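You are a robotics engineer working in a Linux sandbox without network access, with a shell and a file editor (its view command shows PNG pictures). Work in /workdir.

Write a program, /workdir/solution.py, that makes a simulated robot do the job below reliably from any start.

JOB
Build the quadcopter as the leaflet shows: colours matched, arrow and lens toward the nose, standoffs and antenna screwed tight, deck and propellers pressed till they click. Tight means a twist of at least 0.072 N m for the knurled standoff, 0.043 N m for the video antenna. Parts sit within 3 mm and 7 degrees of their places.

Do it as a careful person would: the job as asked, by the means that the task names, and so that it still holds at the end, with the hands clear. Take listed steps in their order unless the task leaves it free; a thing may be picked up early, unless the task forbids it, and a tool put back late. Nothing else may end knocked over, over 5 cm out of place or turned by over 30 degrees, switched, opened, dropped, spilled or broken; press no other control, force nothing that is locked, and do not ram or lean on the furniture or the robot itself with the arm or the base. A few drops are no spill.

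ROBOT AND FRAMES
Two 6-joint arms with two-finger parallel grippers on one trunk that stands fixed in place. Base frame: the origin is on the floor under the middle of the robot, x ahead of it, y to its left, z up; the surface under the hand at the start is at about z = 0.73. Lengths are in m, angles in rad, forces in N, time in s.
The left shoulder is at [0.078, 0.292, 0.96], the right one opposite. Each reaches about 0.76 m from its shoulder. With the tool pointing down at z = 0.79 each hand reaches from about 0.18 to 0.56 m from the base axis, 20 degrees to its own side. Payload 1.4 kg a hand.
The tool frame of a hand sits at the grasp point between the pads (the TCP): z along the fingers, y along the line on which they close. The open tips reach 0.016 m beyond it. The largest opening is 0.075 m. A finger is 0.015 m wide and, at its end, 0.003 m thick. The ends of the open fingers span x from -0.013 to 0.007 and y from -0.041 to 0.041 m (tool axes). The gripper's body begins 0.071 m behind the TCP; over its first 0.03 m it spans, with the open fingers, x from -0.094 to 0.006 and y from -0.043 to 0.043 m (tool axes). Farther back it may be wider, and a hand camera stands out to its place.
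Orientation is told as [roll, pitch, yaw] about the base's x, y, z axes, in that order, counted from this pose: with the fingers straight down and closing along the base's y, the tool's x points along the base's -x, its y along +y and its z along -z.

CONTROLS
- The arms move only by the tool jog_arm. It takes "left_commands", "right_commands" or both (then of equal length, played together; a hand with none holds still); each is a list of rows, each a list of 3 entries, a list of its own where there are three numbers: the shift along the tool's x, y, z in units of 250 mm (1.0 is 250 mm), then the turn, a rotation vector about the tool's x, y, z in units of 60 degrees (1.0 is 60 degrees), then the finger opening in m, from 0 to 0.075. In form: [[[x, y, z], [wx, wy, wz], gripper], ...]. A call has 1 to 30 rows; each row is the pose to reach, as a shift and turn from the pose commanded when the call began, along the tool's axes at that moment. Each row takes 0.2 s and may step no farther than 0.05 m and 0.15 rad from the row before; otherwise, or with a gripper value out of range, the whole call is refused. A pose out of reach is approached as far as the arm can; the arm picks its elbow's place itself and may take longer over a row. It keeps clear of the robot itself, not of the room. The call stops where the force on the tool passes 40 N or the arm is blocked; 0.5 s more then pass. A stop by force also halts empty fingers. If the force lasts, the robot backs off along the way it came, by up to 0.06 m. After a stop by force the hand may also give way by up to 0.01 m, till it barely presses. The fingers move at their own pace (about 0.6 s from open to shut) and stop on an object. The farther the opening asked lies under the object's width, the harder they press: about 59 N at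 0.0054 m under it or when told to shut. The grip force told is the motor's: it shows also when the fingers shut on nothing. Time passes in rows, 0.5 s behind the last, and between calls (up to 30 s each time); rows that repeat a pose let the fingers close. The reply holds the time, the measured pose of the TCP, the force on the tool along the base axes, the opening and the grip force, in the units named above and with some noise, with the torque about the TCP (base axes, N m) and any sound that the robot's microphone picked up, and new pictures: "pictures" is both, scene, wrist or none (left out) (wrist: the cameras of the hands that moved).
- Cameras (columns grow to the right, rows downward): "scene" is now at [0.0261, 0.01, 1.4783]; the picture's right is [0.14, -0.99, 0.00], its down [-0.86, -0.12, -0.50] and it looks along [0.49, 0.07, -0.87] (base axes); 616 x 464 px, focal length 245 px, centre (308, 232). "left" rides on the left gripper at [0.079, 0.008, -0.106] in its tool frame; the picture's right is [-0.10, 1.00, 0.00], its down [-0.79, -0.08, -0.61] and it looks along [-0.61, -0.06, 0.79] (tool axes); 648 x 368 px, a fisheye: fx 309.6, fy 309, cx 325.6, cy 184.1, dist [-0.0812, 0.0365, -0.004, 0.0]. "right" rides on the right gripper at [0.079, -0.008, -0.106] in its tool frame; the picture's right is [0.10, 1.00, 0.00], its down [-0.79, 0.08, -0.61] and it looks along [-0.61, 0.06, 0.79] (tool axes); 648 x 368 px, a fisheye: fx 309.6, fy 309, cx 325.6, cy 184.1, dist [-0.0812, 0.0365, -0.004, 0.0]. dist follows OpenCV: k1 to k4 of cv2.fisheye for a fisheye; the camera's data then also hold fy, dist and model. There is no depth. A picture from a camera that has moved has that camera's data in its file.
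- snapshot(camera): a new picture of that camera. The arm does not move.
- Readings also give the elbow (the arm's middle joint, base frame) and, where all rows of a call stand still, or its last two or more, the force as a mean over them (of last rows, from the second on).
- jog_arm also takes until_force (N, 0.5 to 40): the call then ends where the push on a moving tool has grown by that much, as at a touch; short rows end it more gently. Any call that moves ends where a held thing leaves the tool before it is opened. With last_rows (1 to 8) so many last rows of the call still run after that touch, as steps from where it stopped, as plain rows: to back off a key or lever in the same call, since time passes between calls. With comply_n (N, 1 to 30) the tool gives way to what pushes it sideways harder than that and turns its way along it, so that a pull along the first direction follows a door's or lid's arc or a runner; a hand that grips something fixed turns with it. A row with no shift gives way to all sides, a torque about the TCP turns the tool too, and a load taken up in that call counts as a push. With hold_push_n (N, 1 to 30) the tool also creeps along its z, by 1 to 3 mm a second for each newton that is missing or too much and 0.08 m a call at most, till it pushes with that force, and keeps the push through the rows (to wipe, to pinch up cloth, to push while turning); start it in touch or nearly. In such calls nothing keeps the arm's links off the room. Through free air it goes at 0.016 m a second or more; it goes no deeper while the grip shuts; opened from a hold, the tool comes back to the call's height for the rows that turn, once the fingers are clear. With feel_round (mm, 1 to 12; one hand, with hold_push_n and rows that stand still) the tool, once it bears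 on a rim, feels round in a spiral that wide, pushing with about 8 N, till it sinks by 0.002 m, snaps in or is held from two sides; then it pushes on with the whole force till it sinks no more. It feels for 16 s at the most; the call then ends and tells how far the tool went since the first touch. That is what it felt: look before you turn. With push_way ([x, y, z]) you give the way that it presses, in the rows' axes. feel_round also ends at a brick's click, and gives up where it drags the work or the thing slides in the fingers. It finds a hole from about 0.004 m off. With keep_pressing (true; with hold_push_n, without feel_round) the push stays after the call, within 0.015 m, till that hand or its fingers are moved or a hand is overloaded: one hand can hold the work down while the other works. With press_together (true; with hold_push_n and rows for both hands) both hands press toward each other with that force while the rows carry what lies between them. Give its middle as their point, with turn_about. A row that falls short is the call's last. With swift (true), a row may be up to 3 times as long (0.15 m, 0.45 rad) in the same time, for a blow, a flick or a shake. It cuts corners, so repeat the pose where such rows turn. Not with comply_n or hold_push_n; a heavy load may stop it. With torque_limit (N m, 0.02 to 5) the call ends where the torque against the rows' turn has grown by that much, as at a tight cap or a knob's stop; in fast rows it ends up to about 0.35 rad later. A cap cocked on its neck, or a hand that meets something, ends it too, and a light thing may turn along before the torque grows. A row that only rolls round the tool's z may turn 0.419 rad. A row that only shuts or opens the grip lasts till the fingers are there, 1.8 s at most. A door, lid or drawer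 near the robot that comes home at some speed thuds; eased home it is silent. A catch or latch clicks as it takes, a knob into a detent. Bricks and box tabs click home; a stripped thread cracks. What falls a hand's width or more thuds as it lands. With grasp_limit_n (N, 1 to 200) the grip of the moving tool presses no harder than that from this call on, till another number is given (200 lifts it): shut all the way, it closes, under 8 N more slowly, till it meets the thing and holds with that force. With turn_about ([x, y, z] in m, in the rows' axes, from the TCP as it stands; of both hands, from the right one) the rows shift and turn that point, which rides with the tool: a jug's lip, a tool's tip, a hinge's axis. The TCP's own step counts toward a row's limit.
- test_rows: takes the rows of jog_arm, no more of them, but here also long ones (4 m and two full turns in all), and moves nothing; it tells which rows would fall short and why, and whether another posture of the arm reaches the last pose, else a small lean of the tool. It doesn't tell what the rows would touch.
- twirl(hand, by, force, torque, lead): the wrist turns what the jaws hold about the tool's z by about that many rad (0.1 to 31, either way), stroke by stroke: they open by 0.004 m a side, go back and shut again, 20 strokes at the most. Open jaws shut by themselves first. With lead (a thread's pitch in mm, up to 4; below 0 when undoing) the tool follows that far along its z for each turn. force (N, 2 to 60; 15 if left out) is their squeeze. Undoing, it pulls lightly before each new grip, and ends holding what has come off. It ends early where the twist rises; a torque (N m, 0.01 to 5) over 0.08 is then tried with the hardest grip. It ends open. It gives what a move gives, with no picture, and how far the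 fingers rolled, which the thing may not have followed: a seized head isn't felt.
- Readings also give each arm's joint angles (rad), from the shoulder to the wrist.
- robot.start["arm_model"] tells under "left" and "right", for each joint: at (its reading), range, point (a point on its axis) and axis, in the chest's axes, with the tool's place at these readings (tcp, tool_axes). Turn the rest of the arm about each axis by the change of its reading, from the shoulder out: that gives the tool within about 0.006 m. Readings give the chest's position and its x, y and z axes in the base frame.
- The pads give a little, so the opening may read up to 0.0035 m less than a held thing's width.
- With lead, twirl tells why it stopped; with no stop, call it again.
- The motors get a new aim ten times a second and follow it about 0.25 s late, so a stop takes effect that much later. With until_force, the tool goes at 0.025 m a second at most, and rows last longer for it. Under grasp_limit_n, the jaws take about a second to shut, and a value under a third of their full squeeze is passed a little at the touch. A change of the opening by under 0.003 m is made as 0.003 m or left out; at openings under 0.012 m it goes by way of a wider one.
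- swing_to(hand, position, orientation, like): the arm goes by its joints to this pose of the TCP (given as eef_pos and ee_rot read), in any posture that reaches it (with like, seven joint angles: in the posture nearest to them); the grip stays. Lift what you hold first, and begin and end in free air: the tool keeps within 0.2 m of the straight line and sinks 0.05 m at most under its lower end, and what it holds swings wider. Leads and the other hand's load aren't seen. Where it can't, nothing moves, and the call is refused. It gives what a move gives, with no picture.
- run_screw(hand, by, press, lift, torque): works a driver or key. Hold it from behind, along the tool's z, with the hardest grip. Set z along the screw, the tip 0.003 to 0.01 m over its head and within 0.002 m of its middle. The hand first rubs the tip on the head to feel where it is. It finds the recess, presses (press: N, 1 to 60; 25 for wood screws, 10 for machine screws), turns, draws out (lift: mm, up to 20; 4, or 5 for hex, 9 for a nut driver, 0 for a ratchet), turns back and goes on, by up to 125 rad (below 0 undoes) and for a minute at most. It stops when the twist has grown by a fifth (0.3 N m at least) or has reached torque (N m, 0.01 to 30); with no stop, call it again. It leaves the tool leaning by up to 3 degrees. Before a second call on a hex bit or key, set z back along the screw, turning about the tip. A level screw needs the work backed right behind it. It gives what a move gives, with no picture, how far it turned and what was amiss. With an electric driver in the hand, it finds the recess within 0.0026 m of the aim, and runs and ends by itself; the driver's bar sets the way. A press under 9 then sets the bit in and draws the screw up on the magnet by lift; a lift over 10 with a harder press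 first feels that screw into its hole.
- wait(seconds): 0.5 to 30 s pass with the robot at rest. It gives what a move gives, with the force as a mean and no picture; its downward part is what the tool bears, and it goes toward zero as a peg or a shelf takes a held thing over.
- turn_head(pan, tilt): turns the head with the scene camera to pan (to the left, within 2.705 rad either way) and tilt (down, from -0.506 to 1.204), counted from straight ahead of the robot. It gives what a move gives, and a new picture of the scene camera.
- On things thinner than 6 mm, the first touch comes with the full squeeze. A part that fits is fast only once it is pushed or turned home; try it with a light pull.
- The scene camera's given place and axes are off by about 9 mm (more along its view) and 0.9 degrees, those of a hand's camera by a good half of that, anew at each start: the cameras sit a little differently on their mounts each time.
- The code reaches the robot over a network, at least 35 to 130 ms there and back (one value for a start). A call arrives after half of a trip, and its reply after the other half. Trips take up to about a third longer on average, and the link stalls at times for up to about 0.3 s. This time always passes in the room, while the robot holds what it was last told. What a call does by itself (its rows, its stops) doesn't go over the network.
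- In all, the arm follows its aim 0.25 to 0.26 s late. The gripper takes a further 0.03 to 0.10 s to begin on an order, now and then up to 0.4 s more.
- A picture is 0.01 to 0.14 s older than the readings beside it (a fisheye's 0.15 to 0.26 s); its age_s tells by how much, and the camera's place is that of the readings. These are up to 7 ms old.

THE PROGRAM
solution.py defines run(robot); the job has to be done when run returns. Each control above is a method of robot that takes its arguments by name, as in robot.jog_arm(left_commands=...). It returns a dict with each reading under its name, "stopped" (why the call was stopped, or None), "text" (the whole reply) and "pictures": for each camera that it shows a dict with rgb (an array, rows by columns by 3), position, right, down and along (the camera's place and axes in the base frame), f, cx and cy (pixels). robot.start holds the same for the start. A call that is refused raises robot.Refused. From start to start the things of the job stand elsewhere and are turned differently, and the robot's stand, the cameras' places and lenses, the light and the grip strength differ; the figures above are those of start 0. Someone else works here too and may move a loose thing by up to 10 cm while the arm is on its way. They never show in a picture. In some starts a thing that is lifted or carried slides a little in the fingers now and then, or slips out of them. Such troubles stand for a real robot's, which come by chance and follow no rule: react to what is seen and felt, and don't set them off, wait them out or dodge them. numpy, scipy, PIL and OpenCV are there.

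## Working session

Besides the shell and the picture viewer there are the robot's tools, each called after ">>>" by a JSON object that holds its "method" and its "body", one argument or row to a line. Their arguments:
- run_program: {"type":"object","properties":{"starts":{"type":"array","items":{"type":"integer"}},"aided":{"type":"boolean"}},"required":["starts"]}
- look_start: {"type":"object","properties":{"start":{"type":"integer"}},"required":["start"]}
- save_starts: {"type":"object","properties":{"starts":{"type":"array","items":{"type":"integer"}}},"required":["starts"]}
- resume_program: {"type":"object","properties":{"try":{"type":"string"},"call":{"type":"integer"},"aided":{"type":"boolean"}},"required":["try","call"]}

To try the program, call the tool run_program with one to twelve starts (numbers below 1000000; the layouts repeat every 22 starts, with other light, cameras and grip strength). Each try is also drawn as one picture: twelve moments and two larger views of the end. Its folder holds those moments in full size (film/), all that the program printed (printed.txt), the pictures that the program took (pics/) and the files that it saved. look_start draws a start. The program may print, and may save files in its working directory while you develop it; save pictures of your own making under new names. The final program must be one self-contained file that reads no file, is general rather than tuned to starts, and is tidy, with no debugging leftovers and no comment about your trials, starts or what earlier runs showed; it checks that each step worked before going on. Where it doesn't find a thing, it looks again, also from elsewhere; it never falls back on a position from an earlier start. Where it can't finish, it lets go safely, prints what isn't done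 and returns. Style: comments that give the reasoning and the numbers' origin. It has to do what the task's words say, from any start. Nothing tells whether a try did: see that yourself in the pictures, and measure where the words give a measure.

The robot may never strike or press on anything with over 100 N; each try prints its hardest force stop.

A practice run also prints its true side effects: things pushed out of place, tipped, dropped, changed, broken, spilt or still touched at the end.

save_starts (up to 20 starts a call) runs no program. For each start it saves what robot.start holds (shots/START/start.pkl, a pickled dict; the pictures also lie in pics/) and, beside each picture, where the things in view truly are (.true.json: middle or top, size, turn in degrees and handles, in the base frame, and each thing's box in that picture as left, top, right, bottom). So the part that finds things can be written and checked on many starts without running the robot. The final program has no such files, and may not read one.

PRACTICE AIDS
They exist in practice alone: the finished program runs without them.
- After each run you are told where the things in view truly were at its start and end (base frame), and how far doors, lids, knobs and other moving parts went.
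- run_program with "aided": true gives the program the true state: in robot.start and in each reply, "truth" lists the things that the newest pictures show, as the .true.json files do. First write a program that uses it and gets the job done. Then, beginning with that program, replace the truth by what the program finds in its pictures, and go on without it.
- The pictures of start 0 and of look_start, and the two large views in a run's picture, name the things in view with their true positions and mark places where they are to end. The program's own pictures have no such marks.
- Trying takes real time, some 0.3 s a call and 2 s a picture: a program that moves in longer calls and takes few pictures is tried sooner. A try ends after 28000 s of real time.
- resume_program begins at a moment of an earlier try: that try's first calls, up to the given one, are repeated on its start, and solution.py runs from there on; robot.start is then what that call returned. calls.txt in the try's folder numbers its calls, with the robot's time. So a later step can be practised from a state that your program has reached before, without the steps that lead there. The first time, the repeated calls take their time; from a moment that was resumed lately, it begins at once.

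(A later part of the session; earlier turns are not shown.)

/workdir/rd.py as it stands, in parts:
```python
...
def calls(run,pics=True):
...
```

```bash
cd /workdir; cat src/m_handle.py src/n_build.py
```

```text
# ---------------------------------------------------------------------------
# Picking things up and setting them down.
# ---------------------------------------------------------------------------

NUDGED = spread(4, 0, 0, 3)  # how far a touch may push a thing on the table
SLID = np.diag(np.array([2.5 * MM, 0.2 * MM, 2.5 * MM, 0.5 * DEG, 5 * DEG, 0.5 * DEG]) ** 2)  # in the fingers


class Handler(Driver):
    def __init__(self, robot):
        super().__init__(robot)
        self.shunned = []  # grips that have failed: the thing, the hand and the tool's pose

    def planner(self, thing):
        return Planner(self.world, thing, [(hand, T) for other, hand, T in self.shunned if other is thing])

    def sight(self, thing, picture):
        """Makes sure that the thing lies about where it is believed to."""
        if not self.world.follow(thing, picture, NUDGED):
            thing.found = False
            raise Trouble("the " + thing.kind + " isn't where it was")
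        if thing.kind == "standoff":
            self.world.tell_ends(thing, [picture])

    def grips_it(self, hand):
        return hand.width - 0.006 < hand.gap < hand.width + 0.003

    def check_hold(self, hand, picture):
        """Makes sure that the thing is still in the fingers, and finds out whether it has slid or swung."""
        thing, R = hand.held, twice(hand.pose[:3, :3])
        if not self.grips_it(hand):
            raise Trouble("the " + thing.kind + " has slipped out")
        if not self.world.follow(thing, picture, R @ SLID @ R.T):
            pad = hand.pose @ pose(None, PAD_MIDDLE)
            poses = [pad @ pose(rot_y(a * DEG)) @ inv(pad) @ thing.pose for a in (-20, 20, -40, 40, -65, 65)]
            if not self.world.choose(thing, poses, 4 * R @ SLID @ R.T, [picture]):
                raise Trouble("the " + thing.kind + " isn't in the fingers as it was")

    def approach(self, thing, weigh):
        """Hovers over the thing as weigh(planner) plans to grip it, and returns that plan."""
        for _ in range(4):
            plan, planned = weigh(self.planner(thing)), thing.pose
            if not np.isfinite(plan.cost):
                raise Trouble("no grip fits the " + thing.kind)
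            hand = plan.hand
            self.park(self.world.other(hand))
            hand.arm.opening = min(plan.width + 2 * SPARE, WIDEST)
            self.travel(hand, raised(thing.pose @ plan.grip, HOVER))
            self.sight(thing, self.look(hand))
            change = step_between(planned @ plan.grip, thing.pose @ plan.grip)
            if norm(change[:3]) < 0.005 and norm(change[3:]) < 8 * DEG:
                return plan
        raise Trouble("the " + thing.kind + " looks different each time")

    def pick(self, thing, weigh):
        plan = self.approach(thing, weigh)
        hand, T = plan.hand, thing.pose @ plan.grip
        # What is too flat to be held above the table is held with the fingertips on it.
        flat = apply(T, SKIN[:, :3])[:, 2].min() < TABLE + 0.0013
        self.shunned.append((thing, hand, T))
        self.glide(hand, raised(T, 0.008))
        self.glide(hand, raised(T, -0.0015 * flat), 0.005, free=False)
        if hand.pose[2, 3] > T[2, 3] + 0.004:
            raise Trouble("a finger met something at the " + thing.kind)
        hand.width = plan.width
        self.set_fingers(hand, 0)
        if not self.grips_it(hand):
            self.set_fingers(hand, plan.width + 2 * SPARE)
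            raise Trouble("the fingers missed the " + thing.kind)
        self.shunned.pop()
        # The pads have centred the thing and squared it.
        thing.attach(hand)
        contact = apply(plan.grip, PAD_MIDDLE)
        R = swing(thing.local[:3, :3] @ plan.grip[:3, 1], np.array([0, 1.0, 0])) @ thing.local[:3, :3]
        thing.local = pose(R, apply(thing.local, contact) * (1, 0, 1) - R @ contact)
        thing.loosen(spread(0.8, 0.3, 1, 1.5))
        hand.held = thing
        self.rise(hand, HOVER)
        if not self.grips_it(hand):
            raise Trouble("the " + thing.kind + " has slipped out")
        return plan

    def let_go(self, hand, onto=None):
        """Opens the fingers a little and lifts them off."""
        thing, hand.held = hand.held, None
        thing.attach(onto)
        self.set_fingers(hand, hand.width + 2 * RELEASE + 0.002)
        self.rise(hand, HOVER)

    def set_down(self, hand, goal):
        thing = hand.held
        self.travel(hand, raised(goal, HOVER) @ inv(thing.local))
        self.check_hold(hand, self.look(hand))
        self.glide(hand, raised(goal, 0.006) @ inv(thing.local))
        self.glide(hand, raised(goal, -0.0015) @ inv(thing.local), 0.004, free=False)
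        self.let_go(hand)
        thing.loosen(spread(1, 1.5, 2, 2))
        self.world.lay(thing)
        self.sight(thing, self.look(hand))

    def put_aside(self, thing):
        plan = self.pick(thing, Planner.aside)
        self.set_down(plan.hand, plan.goal)

    def uncover(self, thing):
        for other in self.world.overlapping(thing):
            if other.kind not in FIXED and not other.built and other is not self.world.frame and self.world.bottom(other) > self.world.bottom(thing):
                self.put_aside(other)

    def fetch(self, thing, targets):
        """Takes the thing in a grip that suits one of the targets, setting it down on the way as needed."""
        self.uncover(thing)
        for _ in range(5):
            plan = self.pick(thing, lambda planner: planner.onto(targets()))
            if plan.number is not None:
                return plan
            self.set_down(plan.hand, plan.goal)
        raise Trouble("no grip takes the " + thing.kind + " to its place")

    def recover(self):
        """After trouble: ends with both hands empty and above all things."""
        for hand in self.hands:
            thing = hand.held
            if thing and not self.grips_it(hand):
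                hand.held, thing.found = None, False
                thing.attach(None)
            if hand.pose[2, 3] < TABLE + 0.1:
                self.rise(hand, HOVER)
            if hand.held:
                self.lay_down(hand)

    def lay_down(self, hand):
        """Sets down what the hand holds at a free spot, however it hangs."""
        thing = hand.held
        try:
            plan = self.planner(thing).from_hand(hand)
            if np.isfinite(plan.cost):
                self.set_down(hand, plan.goal)
        except Trouble:
            if hand.held:
                self.glide(hand, raised(hand.pose, TABLE - apply(thing.pose, thing.shape.corners)[:, 2].min()), 0.005, free=False, until_force=4)
        if hand.held:
            self.let_go(hand)
            thing.found = False

    def look_around(self, at):
        """Pictures of a place on the table, taken from 0.18 m over it in three different postures."""
        at, world = np.r_[at[:2], TABLE], self.world
        yaws = np.repeat(np.arange(24) * 15 * DEG, 5)
        turns = rot_z(yaws) @ rot_y(np.tile([0, 15, -15, -30, -45], 24) * DEG) @ DOWN
        tools, ground = pose(turns, at - 0.18 * turns[:, :, 2]), world.ground()
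        cramp = ground.cramp(tools, 0.04) + leaning(tools)
        costs = {hand: cramp + posture(world, ground, hand, tools) for hand in self.hands}
        hand, pictures = min(costs, key=lambda hand: np.sort(costs[hand])[20]), []
        self.park(world.other(hand))
        hand.arm.opening, cost = 0.04, costs[hand]
        while len(pictures) < 3 and np.isfinite(cost.min()):
            self.travel(hand, tools[cost.argmin()])
            pictures.append(self.look(hand))
            cost = cost + 8 * np.maximum(1 - np.abs(wrap(yaws - yaws[cost.argmin()])) / (80 * DEG), 0)
        return pictures

    def look_everywhere(self, shift=0.0):
        for hand in self.hands:
            self.park(hand)
            hand.arm.opening = WIDEST
        pictures = [picture.develop() for picture in self.survey(shift)]
        self.world.review(pictures, Chart(pictures))
        self.present()

    def look_at(self, at):
        pictures = self.look_around(at)
        self.world.review(pictures, Chart(pictures, at[:2] - 0.22, at[:2] + 0.22))
        self.present()

    def find(self, thing):
        """Looks for a missing thing: where it last was, under things that don't lie flat, and all over the table."""
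        world = self.world
        if not thing.found and thing.quality:
            self.look_at(thing.middle)
        for other in world.known(world.frame):
            if not thing.found and not thing.quality and world.propped(other):
                at = other.middle
                self.put_aside(other)
                self.look_at(at)
        for shift in (0.03, -0.03):
            if not thing.found:
                self.look_everywhere(shift)
        if not thing.found:
            raise Trouble("the " + thing.kind + " is nowhere to be seen")


# ---------------------------------------------------------------------------
# Building, in the leaflet's order.
# ---------------------------------------------------------------------------

STEPS = (["red arm"] * 2 + ["blue arm"] * 2 + ["clamp plate"] + ["standoff"] * 4
         + ["power board", "flight controller", "receiver", "nose camera", "antenna", "deck", "battery"]
         + ["red propeller"] * 2 + ["blue propeller"] * 2)
PRESSED = ("deck", "red propeller", "blue propeller")
# Where a hole may truly be, around where it is seen. The arm lands 0.7 mm off its aim, by chance.
SPOTS = np.stack(np.meshgrid(*[np.arange(-4, 4.1, 0.25) * MM] * 2), axis=-1).reshape(-1, 2)
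LANDING = np.exp(-(distances(SPOTS, SPOTS) / 0.0013) ** 2)


class Builder(Handler):
    def set_up(self):
        self.world.take_stock(self.survey())
        self.present()

    def make_room(self):
        world = self.world
        loose = [thing for thing in world.known(world.frame) if thing.kind not in FIXED and not thing.built]
        for thing, room in zip(loose, list(rooms(world, world.site[None], loose))):
            if room[0] < 0.011:
                self.uncover(thing)
                self.put_aside(thing)

    def place_frame(self):
        world = self.world
        self.find(world.frame)
        sites, costs = choose_sites(world)
        plan = self.planner(world.frame).onto(sites[1:], costs[1:])
        world.site = sites[0] if costs[0] <= costs.min() + 1 else sites[1 + (np.argmin(costs[1:]) if plan.number is None else plan.number)]
        self.make_room()
        if norm(step_between(world.frame.pose, world.site)) > 0.01:
            self.set_down(self.fetch(world.frame, lambda: world.site[None]).hand, world.site)
        world.site = world.frame.pose

    def seats(self, kind):
        """The free places for that kind: what bears each, and the pose on that."""
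        bearer, places, _ = SEATS[kind]
        taken = [thing.middle for thing in self.world.all(kind) if thing.built]
        return [(body, place @ pose(R)) for body in self.world.all(bearer) for place in places for R in spins(kind)
                if all(norm(apply(body.pose @ place, SHAPES[kind].middle) - at) > 0.02 for at in taken)]

    def inspect(self, hand, bearer):
        """Looks at the frame, at what is to bear the thing, and at the thing in the hand."""
        picture = self.look(hand)
        if hand.held:
            self.check_hold(hand, picture)
        self.sight(self.world.frame, picture)
        if bearer is not self.world.frame:
            self.world.observe(bearer, picture, spread(0.3, 0, 0, 1.5))
        return picture

    def thread(self, hand, bearer, place, entered):
        """Gets the held thing onto its pins or into its socket: lowers it lightly, and if it doesn't sink
        by that much, lifts it and tries where the hole is likeliest to be after all the tries so far."""
        thing, lead = hand.held, SEATS[hand.held.kind][2] * MM

        def over(height, aside=(0, 0)):
            return shifted(bearer.pose @ place, (*aside, height)) @ inv(thing.local)

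        self.travel(hand, over(lead + 0.022))
        self.inspect(hand, bearer)
        off = np.linalg.norm(SPOTS, axis=1)
        odds = np.exp(-(off / 0.001) ** 2) + 0.05 * np.exp(-(off / 0.0028) ** 2)
        for hop in range(self.HOPS):
            aim = SPOTS[np.argmax(LANDING @ odds)]
            self.glide(hand, over(lead + 0.0035, aim), 0.008)
            if hop % 3 == 2:
                self.inspect(hand, bearer)
            self.glide(hand, over(lead - 0.005, aim), 0.003, free=False)
            landed = thing.pose[:3, 3] - (bearer.pose @ place)[:3, 3]
            self.landed(hop, aim, landed, lead)
            if landed[2] < lead - entered:
                return True
            odds = odds * (1 - 0.85 * np.exp(-(distances(SPOTS, landed[None, :2])[:, 0] / 0.0009) ** 2))
        return False

    HOPS = 12

    def landed(self, *a):
        pass

    def lower(self, hand, seat):
        """Down to the seat, till the thing rests with a light push. Tells how far above the seat it ends."""
        thing = hand.held
        T = shifted(seat, (thing.pose[:3, 3] - seat[:3, 3]) * (0.5, 0.5, 0))
        self.glide(hand, raised(T, -0.004) @ inv(thing.local), 0.004, free=False)
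        return thing.pose[2, 3] - seat[2, 3]

    def lean_on(self, hand, force, q=None):
        """Pushes straight down with that force. Each joint is aimed past its place by its share of the
        push over its stiffness, so the soft wrist doesn't tip the thing or push it sideways."""
        q = hand.q if q is None else q
        bend = hand.arm.jacobian(q, hand.held.middle)[:3].T @ (-force * UP) / STIFFNESS
        aims = np.linspace(hand.arm.aim, q + bend + TRAIL * np.tanh(bend / 0.01), 5)[1:]
        return self.play({hand: aims}, 1)

    def install(self, kind):
        world = self.world
        self.find(world.frame)
        thing = min((thing for thing in world.all(kind) if not thing.built), key=lambda thing: (not thing.found, norm(thing.middle - world.frame.middle)))
        self.find(thing)
        seats = self.seats(kind)
        plan = self.fetch(thing, lambda: np.array([body.pose @ place for body, place in seats]))
        self.finish(plan.hand, thing, *seats[plan.number])

    def finish(self, hand, thing, bearer, place):
        for _ in range(3):
            if not self.thread(hand, bearer, place, 0.0025):
                raise Trouble("the " + thing.kind + " doesn't go on")
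            if self.lower(hand, bearer.pose @ place) < 0.0035:
                break
            self.rise(hand, 0.02)
        self.let_go(hand, bearer)
        self.approve(hand, thing, bearer, place)

    def approve(self, hand, thing, bearer, place):
        """Looks whether the thing sits in its place. If not, it counts as loose, to be picked up again."""
        thing.loosen(spread(1, 1.5, 1.5, 1.5))
        picture = self.inspect(hand, bearer)
        self.sight(thing, picture)
        middle = pose(None, thing.shape.middle)
        miss = step_between(thing.pose @ middle, bearer.pose @ place @ middle)
        if thing.kind in SCREWED:
            miss[5] = 0
        if norm(miss[:3]) > 0.003 or norm(miss[3:]) > 6 * DEG:
            raise Trouble("the " + thing.kind + " doesn't sit right")
        thing.put(bearer, bearer.pose @ place, spread(0.3, 0.2, 0.3, 1.5))
        self.world.observe(thing, picture)
        thing.built = True
```

```bash
cd /workdir; cat devtail.py ex.py mk ed.py lb.py; cat mock.py
```

```text
import pickle, time, traceback
KEEP=('stud','local','errors','found','quality','built','white','q','gap','width')
def state(W):
    B=W.belief.bodies;ix=lambda b:None if b is None else B.index(b)
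    return (W.belief.P.astype(np.float32),[{**{k:v for k,v in vars(b).items() if k in KEEP},'_p':ix(getattr(b,'parent',None)),'_h':ix(getattr(b,'held',None))} for b in B],W.table,W.site,
            [{k:v for k,v in vars(h.arm).items()} for h in W.hands])
def set_state(W,st):
    B=W.belief.bodies;W.belief.P=st[0].astype(float);W.table,W.site=st[2:4]
    for b,v in zip(B,st[1]):
        v=dict(v);p=v.pop('_p');h=v.pop('_h',None);vars(b).update(v)
        if hasattr(b,'parent'): b.parent=None if p is None else B[p]
        if hasattr(b,'held'): b.held=None if h is None else B[h]
    for h,a in zip(W.hands,st[4] if len(st)>4 else []): vars(h.arm).update(a)
    for h in W.hands: h.correct(0)
class Recorder:
    def __init__(s, robot, n=0):
        s.robot=robot; s.start=robot.start; s.Refused=robot.Refused; s.n=n; s.clock=0
        s.f=open('calls.pkl','wb'); s.put('start',{},robot.start)
    def put(s,name,kw,r):
        if isinstance(r,dict):
            s.clock=r.get('clock',s.clock)
            r=dict(r); r['pictures']={c:{**p,'rgb':cv2.imencode('.png',p['rgb'])[1]} for c,p in r.get('pictures',{}).items()}
        pickle.dump((name,kw,r,time.time(),time.process_time(),s.n),s.f); s.f.flush()
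    def __getattr__(s,name):
        def call(**kw):
            s.n+=1
            try: r=getattr(s.robot,name)(**kw)
            except s.Refused as e: s.put(name,kw,str(e)); raise
            s.put(name,kw,r); return r
        return call
def fmt(v,k=1,d=1): return '['+' '.join('%.*f'%(d,x) for x in np.ravel(v)/k)+']'
def fstep(d): return fmt(d[:3],MM)+fmt(d[3:],DEG)
class Dev(Builder):
    def __init__(s,robot,resume=None):
        s.lf=open('log.txt','w');s.sf=open('states.pkl','wb')
        super().__init__(Recorder(robot,resume[0] if resume else 0))
        if resume: set_state(s.world,resume[2]);s.note(robot.start)
        fit=s.world.fit
        def logged(body,picture,*a):
            T=inv(picture.hand.pose)@body.pose;f=fit(body,picture,*a);picture.recall()
            if s.loud: s.say('    fit',getattr(body,'kind','fingers'),'q%.2f n%d'%(f.quality,f.count),'SHIFT'*bool(f.shifted),fstep(step_between(T,inv(picture.hand.pose)@body.pose)))
            return f
        s.world.fit=logged;s.loud=bool(resume)
    def say(s,*a): print(s.robot.n,'%.0f'%s.robot.clock,*a,file=s.lf,flush=True)
    def keep(s,label): pickle.dump((s.robot.n,label,state(s.world)),s.sf);s.sf.flush()
    def note(s,reply):
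        if reply.get('stopped'): s.say('  STOP',reply['stopped'][:150])
        for line in reply['text'].split('\n') if 'text' in reply else []:
            if 'sound' in line or 'heard' in line or 'click' in line: s.say('  SOUND',line[:150])
        return super().note(reply)
    def look(s,hand):
        s.present();s.keep('look '+hand.name);s.say('  look',hand.name,'gap %.1f'%(hand.gap/MM),'F',fmt(hand.arm.force));return super().look(hand)
    def set_up(s):
        super().set_up();s.loud=True;s.say('found',', '.join('%s %.2f'%(t.kind,t.quality) for t in s.world.things if t.quality<.62))
    def pick(s,thing,weigh):
        s.keep('pick '+thing.kind)
        def w(p):
            plan=weigh(p)
            if plan.hand: s.say(' plan',thing.kind,fmt(thing.middle,MM,0),plan.hand.name,'lean %.0f cost %.1f'%(np.degrees(np.arccos(-(thing.pose@plan.grip)[2,2])),plan.cost),'to',plan.number,fmt(plan.goal[:3,3],MM,0),'pad',fmt(apply(plan.grip,PAD_MIDDLE),MM))
            return plan
        plan=super().pick(thing,w);s.say(' picked, gap %.1f of %.1f'%(plan.hand.gap/MM,plan.width/MM));s.keep('picked '+thing.kind);return plan
    def inspect(s,hand,bearer):
        p=super().inspect(hand,bearer)
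        if hand.held:
            k=hand.held.kind;c=[(b.pose@pl) for b,pl in s.seats(k)]
            if c:
                T=min(c,key=lambda T:norm(step_between(T,hand.held.pose)*[1,1,0,.05,.05,.05]));s.say('   off seat',fstep(step_between(T,hand.held.pose)))
        return p
    def landed(s,hop,aim,landed,lead): s.say('   hop',hop,'aim',fmt(aim,MM),'landed',fmt(landed-lead*UP,MM))
    def lower(s,hand,seat):
        z=super().lower(hand,seat);s.say('   lowered %.1f'%(z/MM),'F',fmt(hand.arm.force));return z
    def approve(s,hand,thing,bearer,place):
        sight=s.sight
        def logged(t,p):
            sight(t,p)
            if t is thing: m=pose(None,t.shape.middle);s.say('   sits',fstep(step_between(bearer.pose@place@m,t.pose@m)))
        s.sight=logged
        try: super().approve(hand,thing,bearer,place)
        finally: del s.sight
    def look_at(s,at): s.say(' look_at',fmt(at,MM,0));s.loud=False;super().look_at(at);s.loud=True;s.missing()
    def look_everywhere(s,*a): s.say(' look_everywhere');s.keep('everywhere');s.loud=False;super().look_everywhere(*a);s.loud=True;s.missing()
    def missing(s): s.say(' missing',[t.kind for t in s.world.things if not t.found]);s.keep('reviewed')
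    def step(s,label,f,*a,tries=3):
        for k in range(tries):
            s.keep('step '+label);s.say('STEP',label)
            try:
                if k: s.recover()
                f(*a);return True
            except Trouble as e: s.say('TROUBLE',e)
            except Exception: s.say('CRASH',traceback.format_exc())
        print('failed',label)
        try: s.recover()
        except Exception: s.say('CRASH',traceback.format_exc())
def resume_state(run,n):
    f=open('/workdir/runs/%s/states.pkl'%run,'rb');out=None
    while True:
        try: c=pickle.load(f)
        except EOFError: return out
        if c[0]==n: out=c
def extra(r): return ' / '.join(l for l in r['text'].split('\n') if not l.startswith(('left_','right_','chest','head','clock')))[:700]+str([k for k in r if not k.startswith(('left_','right_','chest','head','clock','text','pictures','stopped','short'))])
class Ex(Dev):
    def finish(s,hand,thing,bearer,place):
        k=thing.kind;n=sum(t.built for t in s.world.all(k))
        if k not in SCREWED and k not in PRESSED: return super().finish(hand,thing,bearer,place)
        s.HOPS=4;ok=s.thread(hand,bearer,place,0.0015);del s.HOPS;s.keep('threaded')
        z=lambda:fstep(step_between(bearer.pose@place,thing.pose))
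        s.inspect(hand,bearer)
        q=hand.q
        if k in SCREWED:
            s.lean_on(hand,5,q);s.say('  lean 5',z(),fmt(hand.arm.force));s.inspect(hand,bearer)
            s.play({hand:[q]},1);s.keep('twirl')
            thing.attach(bearer);hand.held=None
            for by in ([3,6,12],[12,12],[25],[25])[n] if k=='standoff' else [6,12]:
                q0=hand.q;p0=hand.pose
                r=s.note(s.robot.twirl(hand=hand.name,by=by,force=15,torque=.09 if k=='standoff' else .06,lead=(.7,1.5)[s.v//2%2]));hand.arm.aim=hand.arm.q.copy();hand.arm.astray=True;hand.arm.opening=hand.gap
                s.say('  twirl',by,extra(r),'hand',fstep(step_between(p0,hand.pose)),fmt(q0,1,2),fmt(hand.q,1,2))
                thing.loosen(spread(.5,2,1,1));p=s.inspect(hand,bearer);s.world.observe(thing,p);s.say('  now',z())
            s.rise(hand,HOVER)
        else:
            for F in (6,12,18,24,30):
                if (s.v//2+n)%2: r=s.play({hand:[hand.arm.aim]},9,hold_push_n=F,push_way=(-hand.pose[2,:3]).tolist());hand.arm.aim=hand.arm.q.copy();hand.arm.astray=True
                else: r=s.lean_on(hand,F,q)
                s.say('  press',F,z(),'F',fmt(hand.arm.force),fmt(hand.arm.torque,1,2),'dq',fmt(hand.q-q,MM),'lag',fmt(hand.arm.aim-hand.q,MM),extra(r))
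                if 'click' in r['text'] or r['stopped']: break
            s.inspect(hand,bearer)
            if not hand.arm.astray: s.play({hand:[q]},1)
            s.let_go(hand,bearer)
        try: s.approve(hand,thing,bearer,place)
        finally: thing.built=thing.found=True
def run(robot):
    D=Ex(robot);D.set_up();W=D.world
    D.v=v=VAR.get(round(robot.start['left_eef_pos'][0]*1e4),0);D.say('variant',v)
    for t in W.things:
        if not t.found and t.kind not in FIXED: D.step('find '+t.kind,D.find,t,tries=1)
    D.step('frame',D.place_frame)
    for k in STEPS[:5]+(STEPS[5:9]+STEPS[14:16] if v%2 else STEPS[9:14]+STEPS[16:]):
        if D.robot.clock<900: D.step(k,D.install,k,tries=2)
VAR= {3182: 0, 3745: 1, 3098: 2, 3058: 3, 3276: 4, 2691: 5, 3005: 6, 3516: 7}
#!/bin/bash
cd /workdir; cat src/*.py devtail.py ${1:-ex.py} > solution.py; python3 -m py_compile solution.py
def sub(f,a,b):
    f=f if '.' in f else [x for x in __import__('glob').glob('/workdir/src/%s_*.py'%f)][0]
    s=open(f).read();assert s.count(a)==1,(f,s.count(a),a);open(f,'w').write(s.replace(a,b))
def between(f,a,z,b):
    "replace from a up to (not including) z"
    f=f if '.' in f else [x for x in __import__('glob').glob('/workdir/src/%s_*.py'%f)][0]
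    s=open(f).read();assert s.count(a)==1,(f,s.count(a),a);i=s.index(a);j=s.index(z,i+1) if z else len(s);open(f,'w').write(s[:i]+b+s[j:])
# helpers for looking at logged runs
exec(open('boot.py').read())
exec(open('devtail.py').read().split('class Recorder')[0])
class Log:
    def __init__(s,run):
        s.run=run=glob.glob('runs/%s*'%run.replace('_','_start'))[0][5:];s.C={(c[5] if len(c)>5 else i):c for i,c in enumerate(calls(run,False))};s.S=[]
        f=open(f'runs/{run}/states.pkl','rb')
        while True:
            try: s.S.append(pickle.load(f))
            except (EOFError,pickle.UnpicklingError): break
        s.W=World([Arm(n,s.C[min(s.C)][2]) for n in('left','right')])
    def at(s,n):
        c=[x for x in s.S if x[0]<=n][-1];set_state(s.W,c[2]);return s.W
    def look(s,n,fingers=True):
        "state at look n and its picture"
        c=[x for x in s.S if x[0]<=n and x[1].startswith('look')][-1];W=s.W;set_state(W,c[2]);h=W.hands[c[1]=='look right']
        k=min(i for i in s.C if i>c[0] and s.C[i][0]=='snapshot')
        for i in range(c[0]+1,k):
            for x in W.hands: x.arm.read(s.C[i][2]);x.stand(x.arm.q,x.arm.gap)
        d=dict(s.C[k][2]['pictures'][h.name]);d['rgb']=cv2.imdecode(d['rgb'],1);p=Picture(h,d);p.beside=W.other(h).pieces();p.develop()
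        if fingers: W.observe_fingers(p)
        return W,h,p
    def looks(s): return [x[0] for x in s.S if x[1].startswith('look')]
def full(p,W=None,things=(),sc=2,text=''):
    im=cv2.resize((255*(p.rgb[:,:,::-1]/255.)**.7).astype(np.uint8),None,fx=sc,fy=sc,interpolation=cv2.INTER_CUBIC)
    for t in things:
        e=Outline(p,t.pieces(),p.hand.pieces()+[x for o in W.known(t) for x in o.pieces()])
        for q in (e.uv+.5)*sc-.5: cv2.circle(im,(int(round(q[0]*16)),int(round(q[1]*16))),14,(0,255,0),-1,cv2.LINE_AA,4)
    im=np.ascontiguousarray(im[::-1,::-1]);cv2.putText(im,text,(3,14),0,.5,(0,255,255),1);return im
def ortho(p,T,half,z=0,size=400,grid=5,axes=(0,1),centre=(0,0)):
    u,v=np.meshgrid(np.linspace(-half,half,size)+centre[0],np.linspace(half,-half,size)+centre[1]);P=np.full((size,size,3),z,float);P[...,axes[0]]=u;P[...,axes[1]]=v
    im=sample(p.rgb,p.project(apply(T,P*MM)),cv2.INTER_CUBIC)[...,::-1];im=(255*(im/max(1.,np.percentile(im,99))).clip(0,1)**.8).astype(np.uint8)
    for a in np.arange(-200,200,grid):
        for b in np.arange(-200,200,grid):
            x,y=(a-centre[0]+half)/(2*half)*(size-1),(half-b+centre[1])/(2*half)*(size-1)
            if 0<=x<size and 0<=y<size: cv2.circle(im,(int(round(x)),int(round(y))),1 if a or b else 3,(0,0,255) if a%10==0 and b%10==0 else (255,255,0),-1)
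    return im
def fmt(v,k=1,d=1): return '['+' '.join('%.*f'%(d,x) for x in np.ravel(v)/k)+']'
def fstep(d): return fmt(d[:3],MM)+fmt(d[3:],DEG)
def crop(p,at,size=300,half=75,text='',W=None,things=()):
    im=full(p,W,things,2);uv=p.project(np.array([at]))[0]*2;H,Wd=im.shape[:2];c=np.array([Wd-uv[0],H-uv[1]])
    M=np.array([[1,0,2*half-c[0]],[0,1,2*half-c[1]]])*size/(4*half);im=cv2.warpAffine(im,M,(size,size),flags=cv2.INTER_CUBIC);cv2.putText(im,text,(3,14),0,.5,(0,255,255),1);return im
def sheet(ims,cols):
    ims=list(ims)+[ims[0]*0]*(-len(ims)%cols);cv2.imwrite('v/a.png',np.vstack([np.hstack(ims[k:k+cols]) for k in range(0,len(ims),cols)]))
def nearest(W,kind,at): return min(W.all(kind),key=lambda t:norm(t.middle-at))
# kinematic mock: perfect knowledge, no pictures; checks planning on surveyed layouts
exec(open('boot.py').read())
class Fake:
    class Refused(Exception): pass
    def __init__(s):
        s.start=pickle.load(open('shots/0/start.pkl','rb'));s.arms={n:Arm(n,s.start) for n in('left','right')};s.t=0;s.calls=0;s.pics=0
        for a in s.arms.values(): a.gap=.075
    def reply(s):
        r={'stopped':None,'text':'','pictures':{},'clock':s.t}
        for n,a in s.arms.items():
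            r.update({n+'_joint angles':np.insert(a.q,2,0),n+'_eef_pos':a.forward(a.q)[:3,3],n+'_finger_gap':a.gap,n+'_finger_force':0,n+'_ft_force':[0,0,0],n+'_wrist_torque':[0,0,0]})
        return r
    def wait(s,seconds): s.t+=seconds;s.calls+=1;return s.reply()
    def jog_arm(s,**kw):
        s.calls+=1
        for n,a in s.arms.items():
            rows=kw.get(n+'_commands')
            if not rows: continue
            T0=a.forward(a.aim);last=T0
            for p,w,g in rows:
                T=T0@pose(rot_of(np.array(w)*60*DEG),np.array(p)*.25);d=step_between(last,T);assert norm(d[:3])<.05 and norm(d[3:])<.15;last=T
                a.aim=a.inverse(T);a.q=np.clip(a.q,a.aim-TRAIL,a.aim+TRAIL)
                assert (a.q>JOINT_LOW).all() and (a.q<JOINT_HIGH).all(),a.q
                s.check(n,a)
            a.gap=g if g>0 else s.width-.001;s.t+=.2*len(rows)+.5
        return s.reply()
    def check(s,n,a):
        h=s.B.hands[n=='right'];T=h.pose_at(a.q);key=(h.held,tuple(np.round(t.pose[:2,3],3).tobytes() for t in s.B.world.known(h.held)))
        if getattr(s,'key',None)!=key: s.key=key;s.ground=s.B.world.ground(h.held)
        P=apply(T,SKIN[:,:3]+np.outer(SKIN[:,3],(0,max(a.gap,h.arm.opening,.005)/2+.001,0)));c=s.ground.cells(P);d=(s.ground.top[c]*1e-4+TABLE-P[:,2])
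        if d.max()>.004: s.hits.append((round(d.max()*1000),P[d.argmax()].round(2).tolist()))
class Mock(Builder):
    def look(s,hand): s.robot.pics+=1;s.present()
    def sight(s,*a): return True
    def find(s,*a): pass
    def approve(s,hand,thing,bearer,place): thing.put(bearer,bearer.pose@place,STILL);thing.built=True
    def check_hold(s,*a): pass
    def pick(s,thing,weigh):
        def w(p):
            plan=weigh(p);s.robot.width=plan.width
            if plan.hand: s.log.append('%s%.0f/%.0f%s'%(plan.hand.name[0],np.degrees(np.arccos(-(thing.pose@plan.grip)[2,2])),plan.cost,'' if plan.number is not None else '>'))
            return plan
        return super().pick(thing,w)
if __name__=='__main__':
  World.observe=lambda *a:None
  for st in map(int,sys.argv[1:]):
    R=Fake();B=R.B=Mock(R);set_state(B.world,pickle.load(open(f'v/w{st}.pkl','rb')));B.present();W=B.world;t0=time.time();out=[]
    for k,T,lean in truth(st):
        t=next((t for t in W.all(k) if not t.found),None)
        if t and len(W.all(k))==1: t.put(None,T,STILL);t.found=True
    for step in ['frame']+STEPS:
        B.log=[];R.hits=[]
        try:
            if step=='frame': B.place_frame();B.log.append('site %s %.0f'%(W.site[:2,3],yaw_of(W.site)/DEG))
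            elif any(t.found and not t.built for t in W.all(step)): B.install(step)
        except Trouble as e:
            B.log.append('TROUBLE '+str(e))
            for h in B.hands:
                if h.held: B.let_go(h)
        out.append(step.split()[-1][:5]+':'+' '.join(B.log)+(' HIT%s'%(max(R.hits),) if R.hits else ''))
    print(st,'cpu',round(time.time()-t0),'robot',round(R.t),R.calls,R.pics,' | '.join(out),flush=True)
```

```bash
cd /workdir; ls runs/012_start58 | head -20; for s in 44 57 46 58 45 49; do echo "== $s"; grep -E "STEP|TROUBLE|variant" runs/012_start$s/log.txt | awk '{ $2=""; printf "%s; ", $0}' | sed 's/STEP //g; s/TROUBLE/!/g' | cut -c1-1300; echo; done; cat lg; cat boot.py rd.py
```

```text
calls.pkl
calls.txt
film
film.png
log.txt
pics
printed.txt
solution.py
states.pkl
== 44
32  variant 0; 32  frame; 36  ! the clamp plate isn't where it was; 36  frame; 52  red arm; 68  red arm; 73  ! a finger met something at the red arm; 73  red arm; 112  blue arm; 131  blue arm; 148  clamp plate; 187  power board; 194  ! the power board has slipped out; 194  power board; 225  flight controller; 263  receiver; 298  ! the receiver isn't where it was; 298  receiver; 379  ! the receiver isn't where it was; 380  nose camera; 419  antenna; 462  ! the antenna doesn't sit right; 462  antenna; 

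== 57
33  variant 1; 33  frame; 49  red arm; 67  red arm; 83  blue arm; 99  blue arm; 115  ! the blue arm doesn't sit right; 115  blue arm; 133  clamp plate; 140  ! the fingers missed the clamp plate; 140  clamp plate; 149  ! the fingers missed the clamp plate; 150  standoff; 169  ! a pose was out of reach; 169  standoff; 171  ! a pose was out of reach; 172  standoff; 173  ! a pose was out of reach; 173  standoff; 174  ! a pose was out of reach; 174  standoff; 175  ! a pose was out of reach; 175  standoff; 176  ! a pose was out of reach; 176  standoff; 177  ! a pose was out of reach; 177  standoff; 178  ! a pose was out of reach; 178  deck; 203  ! the deck isn't where it was; 203  deck; 203  battery; 208  ! a finger met something at the battery; 208  battery; 216  ! a pose was out of reach; 

== 46
32  variant 2; 32  find flight controller; 45  ! a pose was out of reach; 48  find clamp plate; 55  frame; 88  red arm; 117  red arm; 119  ! a pose was out of reach; 119  red arm; 121  ! a pose was out of reach; 122  blue arm; 148  blue arm; 154  ! a finger met something at the blue arm; 154  blue arm; 171  ! the blue arm doesn't sit right; 172  clamp plate; 174  ! stopped in row 28 (right hand): the arm was blocked (arm near the robot's body); the commanded pose is now the measured one; 174  clamp plate; 176  ! a pose was out of reach; 177  power board; 180  ! stopped in row 21 (left hand): the arm was blocked (arm near the robot's body); the commanded pose is now the measured one; 180  power board; 182  ! a pose was out of reach; 183  flight controller; 226  ! a pose was out of reach; 226  flight controller; 243  ! a pose was out of reach; 252  receiver; 257  ! a finger met something at the receiver; 257  receiver; 276  ! the receiver isn't in the fingers as it was; 286  nose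 camera; 306  antenna; 335  ! the antenna doesn't sit right; 335  antenna; 335  red propeller; 336  ! a pose was out of reach; 336  red propeller; 338  ! a pose was out of reach; 339  red propeller; 340  ! a pose was out of reach; 340  red propeller; 342  ! a pose was out of reach; 343  blue propeller; 354 

== 58
32  variant 3; 32  frame; 67  red arm; 105  ! the red arm doesn't go on; 105  red arm; 131  red arm; 149  blue arm; 177  blue arm; 194  clamp plate; 210  standoff; 234  ! a finger met something at the standoff; 234  standoff; 236  ! a pose was out of reach; 237  standoff; 238  ! a pose was out of reach; 238  standoff; 240  ! a pose was out of reach; 240  standoff; 241  ! a pose was out of reach; 241  standoff; 242  ! a pose was out of reach; 242  standoff; 243  ! a pose was out of reach; 243  standoff; 244  ! a pose was out of reach; 244  deck; 270  battery; 271  ! stopped in row 9 (right hand): the held thing left the tool; the commanded pose is now the measured one; 271  battery; 283  ! the frame isn't where it was; 

== 45
32  variant 5; 32  find standoff; 66  frame; 75  ! the frame has slipped out; 75  frame; 97  red arm; 100  ! a pose was out of reach; 100  red arm; 102  ! a pose was out of reach; 103  red arm; 104  ! a pose was out of reach; 104  red arm; 106  ! a pose was out of reach; 107  blue arm; 117  ! stopped in row 16 (left hand): the held thing left the tool; the commanded pose is now the measured one; 117  blue arm; 129  ! a pose was out of reach; 139  blue arm; 171  ! the blue arm doesn't sit right; 171  blue arm; 175  ! a pose was out of reach; 176  clamp plate; 194  standoff; 196  ! a pose was out of reach; 196  standoff; 198  ! a pose was out of reach; 198  standoff; 199  ! a pose was out of reach; 199  standoff; 200  ! a pose was out of reach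; 200  standoff; 201  ! a pose was out of reach; 201  standoff; 202  ! a pose was out of reach; 202  standoff; 203  ! a pose was out of reach; 203  standoff; 204  ! a pose was out of reach; 204  deck; 228  battery; 

== 49
33  variant 6; 33  frame; 49  red arm; 64  red arm; 80  blue arm; 88  ! a pose was out of reach; 88  blue arm; 109  ! the frame isn't where it was; 118  blue arm; 197  ! the frame is nowhere to be seen; 197  blue arm; 275  ! the frame is nowhere to be seen; 275  clamp plate; 352  ! the frame is nowhere to be seen; 352  clamp plate; 429  ! the frame is nowhere to be seen; 429  power board; 506  ! the frame is nowhere to be seen; 506  power board; 585  ! the frame is nowhere to be seen; 

#!/bin/bash
# lg run from to
awk -v a=$2 -v b=$3 '$1>=a && $1<=b' runs/${1/_/_start}/log.txt | grep -v "fit fingers" | cut -d' ' -f1,3- | sed 's/  */ /g' | cut -c1-${4:-170}
exec(open('dev.py').read())
S9=[44,45,46,47,48,49,57,58,59,60,61,62]
def load(s,run='009',n=16):
    C=calls(f'{run}_start{s}');W=World([Arm(n,C[0][2]) for n in('left','right')]);pics=[]
    for name,kw,r,*_ in C[1:]:
        if name=='snapshot':
            h=W.hands[kw['camera']=='right'];p=Picture(h,r['pictures'][h.name]);p.beside=W.hands[kw['camera']!='right'].pieces();pics.append(p)
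            if len(pics)==n: break
        else:
            for h in W.hands: h.arm.read(r);h.stand(h.arm.q,h.arm.gap)
    return W,pics
KEEP=('stud','local','errors','found','quality','built','white','q','gap')
def state(W):
    B=W.belief.bodies
    return W.belief.P.copy(),[{**{k:v for k,v in vars(b).items() if k in KEEP},'_p':B.index(b.parent) if getattr(b,'parent',None) is not None else None} for b in B],W.table,W.site
def set_state(W,st):
    B=W.belief.bodies;W.belief.P=st[0].astype(float);W.table,W.site=st[2:4]
    for b,v in zip(B,st[1]):
        v=dict(v);p=v.pop('_p');vars(b).update(v)
        if hasattr(b,'parent'): b.parent=None if p is None else B[p]
    for h in W.hands: h.correct(0)
def reload(s,pics=True):
    if pics: W,pics=load(s)
    else:
        r=pickle.load(open('shots/0/start.pkl','rb'));W=World([Arm(n,r) for n in('left','right')]);pics=[]
    set_state(W,pickle.load(open(f'v/w{s}.pkl','rb')))
    for p in pics: p.recall();p.develop()
    return W,pics
def rays_at(lens,uv):
    flat=(uv-lens.centre)/lens.f;a=np.linspace(0,1.5,200);off=np.interp(np.linalg.norm(flat,axis=-1),lens.bent(a),a)[...,None]
    return np.concatenate([unit(flat)*np.sin(off),np.cos(off)],axis=-1)
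def pixels(p,pieces,others):
    m=p.covered(pieces);v,u=np.nonzero(cv2.dilate(m,np.ones((5,5),np.uint8)));r=rays_at(p.lens,np.c_[u,v].astype(float))@p.camera[:3,:3].T
    d,pa,n=cast(pieces,p.eye,r);d2=cast(others,p.eye,r)[0];pa=np.where(d<d2,pa,0)
    lab=np.zeros(m.shape,np.uint8);lab[v,u]=pa;k=np.ones((3,3),np.uint8)
    ok=(cv2.erode(lab,k)==cv2.dilate(lab,k))[v,u]&(pa>0)&p.lens.shows(np.c_[u,v])
    return np.c_[pa,n[:,2],p.level[v,u],p.hue[v,u]][ok]
def compare(W,s,least=.66):
    T=truth(s);out=[]
    for t in W.things:
        c=[x for x in T if x[0]==t.kind]
        if not t.found: out.append(t.kind+' MISSING');continue
        txt='%s %.2f'%(t.kind[:3]+t.kind.split()[-1][:1],t.quality)
        if c:
            x=min(c,key=lambda x:norm(apply(x[1],t.shape.middle)-t.middle));d=norm(apply(x[1],t.shape.middle)-t.middle)/MM;n=SYMMETRY.get(t.kind,1)
            a=wrap((yaw_of(t.pose)-yaw_of(x[1]))*n)/n/DEG
            if d>18 or abs(a)>6: txt+=' OFF %.0f/%.0f'%(d,a)
        if t.quality<least or 'OFF' in txt: out.append(txt)
    return ', '.join(out)
def show(W,t,p,size=220,**kw):
    p.recall();e=Outline(p,t.pieces(),p.hand.pieces()+[x for o in W.known(t) for x in o.pieces()]);return overlay(p,e.uv if len(e) else p.project(t.middle[None]),size=size,**kw)
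import pickle,cv2
def calls(run,pics=True):
    out=[];f=open(f'runs/{run}/calls.pkl','rb')
    while True:
        try: c=pickle.load(f)
        except (EOFError,pickle.UnpicklingError): return out
        if pics and isinstance(c[2],dict):
            for p in c[2]['pictures'].values(): p['rgb']=cv2.imdecode(p['rgb'],1)
        out.append(c)
```

```bash
cd /workdir; grep -E "twirl|now|lean 5" runs/012_start4[46]/log.txt | cut -c1-700
```

```text
runs/012_start44/log.txt:68 125  plan red arm [674 522 748] left lean 53 cost 17.2 to None [582 -288 714] pad [127.3 -0.0 35.2]
runs/012_start44/log.txt:74 141  plan red arm [674 521 748] left lean 53 cost 16.9 to None [555 -315 714] pad [127.3 0.0 31.9]
runs/012_start44/log.txt:193 391   STOP stopped in row 4 (left hand): the held thing left the tool; the commanded pose is now the measured one
runs/012_start44/log.txt:453 951   lean 5 [0.9 -0.1 3.1][-0.5 -0.8 -0.5] [-0.3 0.7 5.4]
runs/012_start44/log.txt:456 985   twirl 6 fingers rolled: 6.004 / strokes: 5['fingers rolled', 'strokes'] hand [16.5 9.5 -1.1][-0.5 4.0 -102.6] [0.45 0.57 1.73 0.91 1.56 0.12] [0.56 0.49 1.87 0.89 1.58 -1.56]
runs/012_start44/log.txt:457 985   now [-0.3 -0.3 3.5][-1.2 0.6 -0.3]
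runs/012_start44/log.txt:458 1055   twirl 12 fingers rolled: 6.283 / strokes: 3['fingers rolled', 'strokes'] hand [-3.4 -1.8 -5.4][-1.5 -1.8 2.7] [0.56 0.49 1.87 0.89 1.58 -1.56] [0.57 0.47 1.93 0.81 1.57 -1.51]
runs/012_start44/log.txt:459 1055   now [-0.2 -0.1 4.0][-1.6 0.5 -0.8]
runs/012_start46/log.txt:174 343   STOP stopped in row 28 (right hand): the arm was blocked (arm near the robot's body); the commanded pose is now the measured one
runs/012_start46/log.txt:174 343 TROUBLE stopped in row 28 (right hand): the arm was blocked (arm near the robot's body); the commanded pose is now the measured one
runs/012_start46/log.txt:180 363   STOP stopped in row 21 (left hand): the arm was blocked (arm near the robot's body); the commanded pose is now the measured one
runs/012_start46/log.txt:180 363 TROUBLE stopped in row 21 (left hand): the arm was blocked (arm near the robot's body); the commanded pose is now the measured one
runs/012_start46/log.txt:326 658   lean 5 [0.9 -0.7 2.7][0.0 -0.4 -0.6] [-0.1 0.1 5.4]
runs/012_start46/log.txt:329 734   twirl 6 stops so far: 2 / fingers rolled: 3.735 / strokes: 4 / stopped: the twist at the wrist rose to the torque asked for['stops so far', 'fingers rolled', 'strokes'] hand [1.4 2.6 -3.0][-0.6 -0.7 26.4] [0.46 0.44 1.91 0.74 1.52 0.21] [0.53 0.44 1.91 0.72 1.53 -0.18]
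runs/012_start46/log.txt:330 734   now [-0.2 0.0 5.0][1.0 -1.2 -1.6]
runs/012_start46/log.txt:331 753   twirl 12 stops so far: 2 / fingers rolled: 0.628 / strokes: 2 / stopped: the twist at the wrist rose to the torque asked for['stops so far', 'fingers rolled', 'strokes'] hand [-3.0 -0.7 -1.5][-0.9 -0.4 23.2] [0.53 0.44 1.91 0.72 1.53 -0.18] [0.58 0.41 1.96 0.70 1.54 -0.53]
runs/012_start46/log.txt:332 753   now [0.3 -0.1 4.1][1.2 -1.1 -2.3]
runs/012_start46/log.txt:433 1016  plan blue propeller [471 323 734] left lean 5 cost 16.9 to None [475 331 736] pad [-0.0 -4.6 15.3]
```

```bash
cd /workdir; cat body.py; cat t5.py | head -60; cat dev.py
```

```text
exec(open('dev.py').read())
import re
O=sum([pickle.load(open('runs/013_start%d/probe.pkl'%s,'rb')) for s in (44,57)],[])
r=pickle.load(open('shots/0/start.pkl','rb'));A=Arm('right',r)
B=[];F=[]
for h,q,r in O:
    m=re.search(r"\(row (\d+): the arm would meet the robot's body; short by ([\d.]+)",r['text'])
    if not m:
        if 'short' not in r['text']: F+=list(q[1:])
        continue
    k=int(m[1])-1
    if k<3: continue
    F+=list(q[1:k]);f=np.clip(1-float(m[2])/.00875,-.5,1);B.append(q[k-1]+f*(q[k]-q[k-1]))
B=np.array(B);F=np.array(F)
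exec(open('lb.py').read())
ims=[]
for run,ns in (('012_49',(79,101,120,123)),('012_58',(282,)),('012_46',(386,))):
    L=Log(run)
    for n in ns:
        W,h,p=L.look(n);t=W.frame;f=W.observe(t,p,NUDGED,.3)
        ims.append(crop(p,t.middle,500,110*.15/norm(t.middle-p.eye),run+' %d s%.2f p%.2f'%(n,f.support,f.paints),W,[t]))
sheet(ims,3)
import glob,json,time,pickle,sys
SRC=sorted(glob.glob('/workdir/src/*.py'))
for _f in SRC: exec(compile(open(_f).read(),_f,'exec'))
from rd import calls
np.set_printoptions(precision=2,suppress=True,linewidth=190)
SC=np.repeat([MM,DEG],3)
NAMES={'quadcopter frame':'frame','red motor arm':'red arm','blue motor arm':'blue arm','arm clamp plate':'clamp plate','green power board':'power board','radio receiver':'receiver','small flight battery':'battery','knurled standoff':'standoff'}
def truth(s):
    seen={}
    for c in ('scene','left','right'):
        for t in json.load(open(f'shots/{s%22}/pics/000_{c}.true.json'))['things']: seen[(t['name'],tuple(t['centre']))]=t
    out=[]
    for t in seen.values():
        k=NAMES.get(t['name'],t['name']);R=rot_z(t['yaw']*DEG)
        if k.endswith(' arm'): R=R@rot_y(-t['tilt']*DEG)
        if k=='standoff': R=None
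        if R is not None: out.append((k,pose(R,t['centre'])@pose(None,-SHAPES[k].middle),t['tilt'] not in(0,8)))
    return out
def mont(ims,cols,name='v/a.png',size=None):
    if size: ims=[cv2.resize(np.ascontiguousarray(i),(size,size),interpolation=cv2.INTER_AREA) for i in ims]
    ims=list(ims)
    while len(ims)%cols: ims.append(np.zeros_like(ims[0]))
    cv2.imwrite(name,np.vstack([np.hstack(ims[k:k+cols]) for k in range(0,len(ims),cols)]))
def overlay(pic,uv,text='',sc=4,size=260,half=None):
    c=((uv.min(0)+uv.max(0))/2).astype(int);h=min(290,half or int((uv.max(0)-uv.min(0)).max()/2+10))
    im=np.pad(pic.rgb[:,:,::-1],((300,300),(300,300),(0,0)))[c[1]-h+300:c[1]+h+300,c[0]-h+300:c[0]+h+300];sc=size*2/(2*h)
    im=cv2.resize((255*(im/255.)**.7).astype(np.uint8),(size*2,size*2),interpolation=cv2.INTER_CUBIC)
    for p in (uv-c+h+.5)*sc-.5: cv2.circle(im,(int(round(p[0]*16)),int(round(p[1]*16))),26,(0,255,0),-1,cv2.LINE_AA,4)
    im=np.ascontiguousarray(cv2.resize(im,(size,size),interpolation=cv2.INTER_AREA)[::-1,::-1]);cv2.putText(im,text,(3,14),0,.45,(0,255,255),1);return im
```

```bash
cd /workdir; ./lg 012_58 194 244 200; ./lg 012_57 150 171 200
```

```text
194 fit frame q0.70 n275 [-0.4 0.4 0.2][0.0 -0.1 0.1]
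194 fit blue arm q0.76 n277 [-0.1 0.1 -0.1][-0.6 0.2 0.1]
194 sits [-0.1 0.6 1.1][0.8 -0.0 0.3]
194 fit blue arm q0.76 n276 [-0.0 0.1 -0.4][-0.3 0.1 -0.3]
194 STEP clamp plate
194 plan clamp plate [289 -82 743] left lean 1 cost 3.5 to 1 [409 110 749] pad [0.0 0.0 7.4]
195 look left gap 65.3 F [0.1 0.1 1.1]
196 fit clamp plate q0.78 n313 [0.4 -0.8 0.0][0.2 0.4 0.1]
200 picked, gap 56.7 of 58.0
201 look left gap 56.7 F [-0.2 0.1 1.1]
203 fit clamp plate q0.67 n385 [-0.7 -0.1 0.7][0.7 -0.3 0.1]
203 fit frame q0.58 n373 [0.3 0.3 -0.0][-0.0 -0.1 -0.1]
203 off seat [-0.9 0.6 31.3][-0.2 1.0 -0.0]
205 hop 0 aim [0.0 0.0] landed [-0.0 0.2 -5.6]
206 lowered 0.9 F [-0.8 0.5 3.5]
208 look left gap 62.9 F [0.6 0.6 -1.7]
210 fit frame q0.64 n492 [-0.5 -0.4 -0.3][-0.0 0.0 0.0]
210 fit clamp plate q0.76 n297 [0.8 0.4 -0.3][0.7 -0.4 0.0]
210 sits [0.8 0.5 1.0][-0.5 0.9 -0.2]
210 fit clamp plate q0.76 n296 [0.1 0.5 -0.3][0.4 -0.3 0.2]
210 STEP standoff
210 plan standoff [373 -69 736] right lean 0 cost 19.4 to None [345 -68 736] pad [3.3 -3.3 16.7]
214 look right gap 17.8 F [-0.2 -0.2 0.9]
216 fit standoff q0.49 n70 [-0.4 0.4 -0.2][-0.0 0.0 0.2]
216 fit standoff q0.49 n70 [0.0 0.0 0.0][0.0 0.0 0.0]
220 picked, gap 10.8 of 12.0
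221 look right gap 10.8 F [-1.4 -0.8 0.3]
222 fit standoff q0.60 n75 [0.8 -0.2 -0.2][0.1 -0.2 0.3]
226 look right gap 16.7 F [0.8 0.2 -1.0]
228 fit standoff q0.51 n70 [0.0 1.6 0.4][-0.0 0.4 -0.2]
228 fit standoff q0.52 n70 [0.0 1.6 0.4][-0.0 0.4 -0.2]
228 plan standoff [328 -71 736] left lean 37 cost 11.3 to None [288 -13 730] pad [3.3 -3.3 16.7]
231 look left gap 18.9 F [-0.5 1.9 0.9]
232 fit standoff q0.42 n61 [-2.1 0.8 -1.1][0.1 -0.2 -0.3]
232 fit standoff q0.42 n61 [0.0 0.0 0.0][0.0 0.0 0.0]
234 TROUBLE a finger met something at the standoff
234 STEP standoff
235 plan standoff [328 -72 736] left lean 45 cost 12.5 to None [288 -13 730] pad [3.3 -3.3 27.0]
236 TROUBLE a pose was out of reach
237 STEP standoff
237 plan standoff [328 -72 736] left lean 45 cost 12.5 to None [288 -13 730] pad [3.3 -3.3 27.0]
238 TROUBLE a pose was out of reach
238 STEP standoff
239 plan standoff [328 -72 736] left lean 45 cost 12.5 to None [288 -13 730] pad [3.3 -3.3 27.0]
240 TROUBLE a pose was out of reach
240 STEP standoff
240 plan standoff [328 -72 736] left lean 45 cost 12.5 to None [288 -13 730] pad [3.3 -3.3 27.0]
241 TROUBLE a pose was out of reach
241 STEP standoff
241 plan standoff [328 -72 736] left lean 45 cost 12.5 to None [288 -13 730] pad [3.3 -3.3 27.0]
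242 TROUBLE a pose was out of reach
242 STEP standoff
242 plan standoff [328 -72 736] left lean 45 cost 12.5 to None [288 -13 730] pad [3.3 -3.3 27.0]
243 TROUBLE a pose was out of reach
243 STEP standoff
243 plan standoff [328 -72 736] left lean 45 cost 12.5 to None [288 -13 730] pad [3.3 -3.3 27.0]
244 TROUBLE a pose was out of reach
244 STEP deck
244 plan deck [661 -267 736] right lean 29 cost 2.9 to 0 [409 111 783] pad [0.0 8.0 13.3]
150 STEP standoff
150 plan standoff [458 -34 736] right lean 0 cost 19.4 to None [297 44 736] pad [3.3 -3.3 14.1]
153 look right gap 18.5 F [-3.4 -2.4 -0.0]
155 fit standoff q0.59 n67 [1.5 1.5 -0.2][-0.0 -0.1 -0.8]
159 picked, gap 10.4 of 12.0
161 look right gap 10.4 F [1.0 1.7 -0.3]
162 fit standoff q0.60 n70 [-1.6 -0.4 -0.6][0.0 -0.1 -0.9]
166 look right gap 17.5 F [0.0 1.3 -1.9]
168 fit standoff q0.50 n68 [0.4 0.2 -0.5][0.0 -0.0 -0.1]
168 fit standoff q0.50 n68 [0.4 0.2 -0.5][0.0 -0.0 -0.0]
168 plan standoff [280 49 736] right lean 37 cost 11.4 to None [280 49 730] pad [3.3 -3.3 16.7]
169 TROUBLE a pose was out of reach
169 STEP standoff
170 plan standoff [280 49 736] right lean 37 cost 11.4 to None [280 49 730] pad [3.3 -3.3 16.7]
171 TROUBLE a pose was out of reach
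```

```bash
cd /workdir; cat > t5.py <<'E'
from rd import calls
for run,a,b in (('012_start44',440,470),('012_start46',315,340)):
    for c in calls(run,False):
        if a<=c[5]<=b and isinstance(c[2],dict):
            T=c[2].get('truth')
            if T and c[0]=='snapshot':
                T=T if isinstance(T,list) else T.get('things')
                print(run,c[5],[(t['name'][:9],t['centre'],t.get('yaw'),t.get('tilt')) for t in T if 'antenna' in t['name'] or 'frame' in t['name']],len(T))
    C=calls(run,False);print('cpu',C[-1][4]-C[0][4],'wall',C[-1][3]-C[0][3],'clock',C[-1][2]['clock'],'pics',sum(c[0]=='snapshot' for c in C))
for c in calls('012_start44',False):
    if c[0]=='twirl': print(c[2]['text'][:1500]);break
E
./py t5.py; tail -c 1500 runs/012_start44/printed.txt
```

```text
failed receiver
failed antennaTraceback (most recent call last):
  File "/workdir/t5.py", line 9, in <module>
    C=calls(run,False);print('cpu',C[-1][4]-C[0][4],'wall',C[-1][3]-C[0][3],'clock',C[-1][2]['clock'],'pics',sum(c[0]=='snapshot' for c in C))
                                                                                    ~~~~~~~~^^^^^^^^^
KeyError: 'clock'
```

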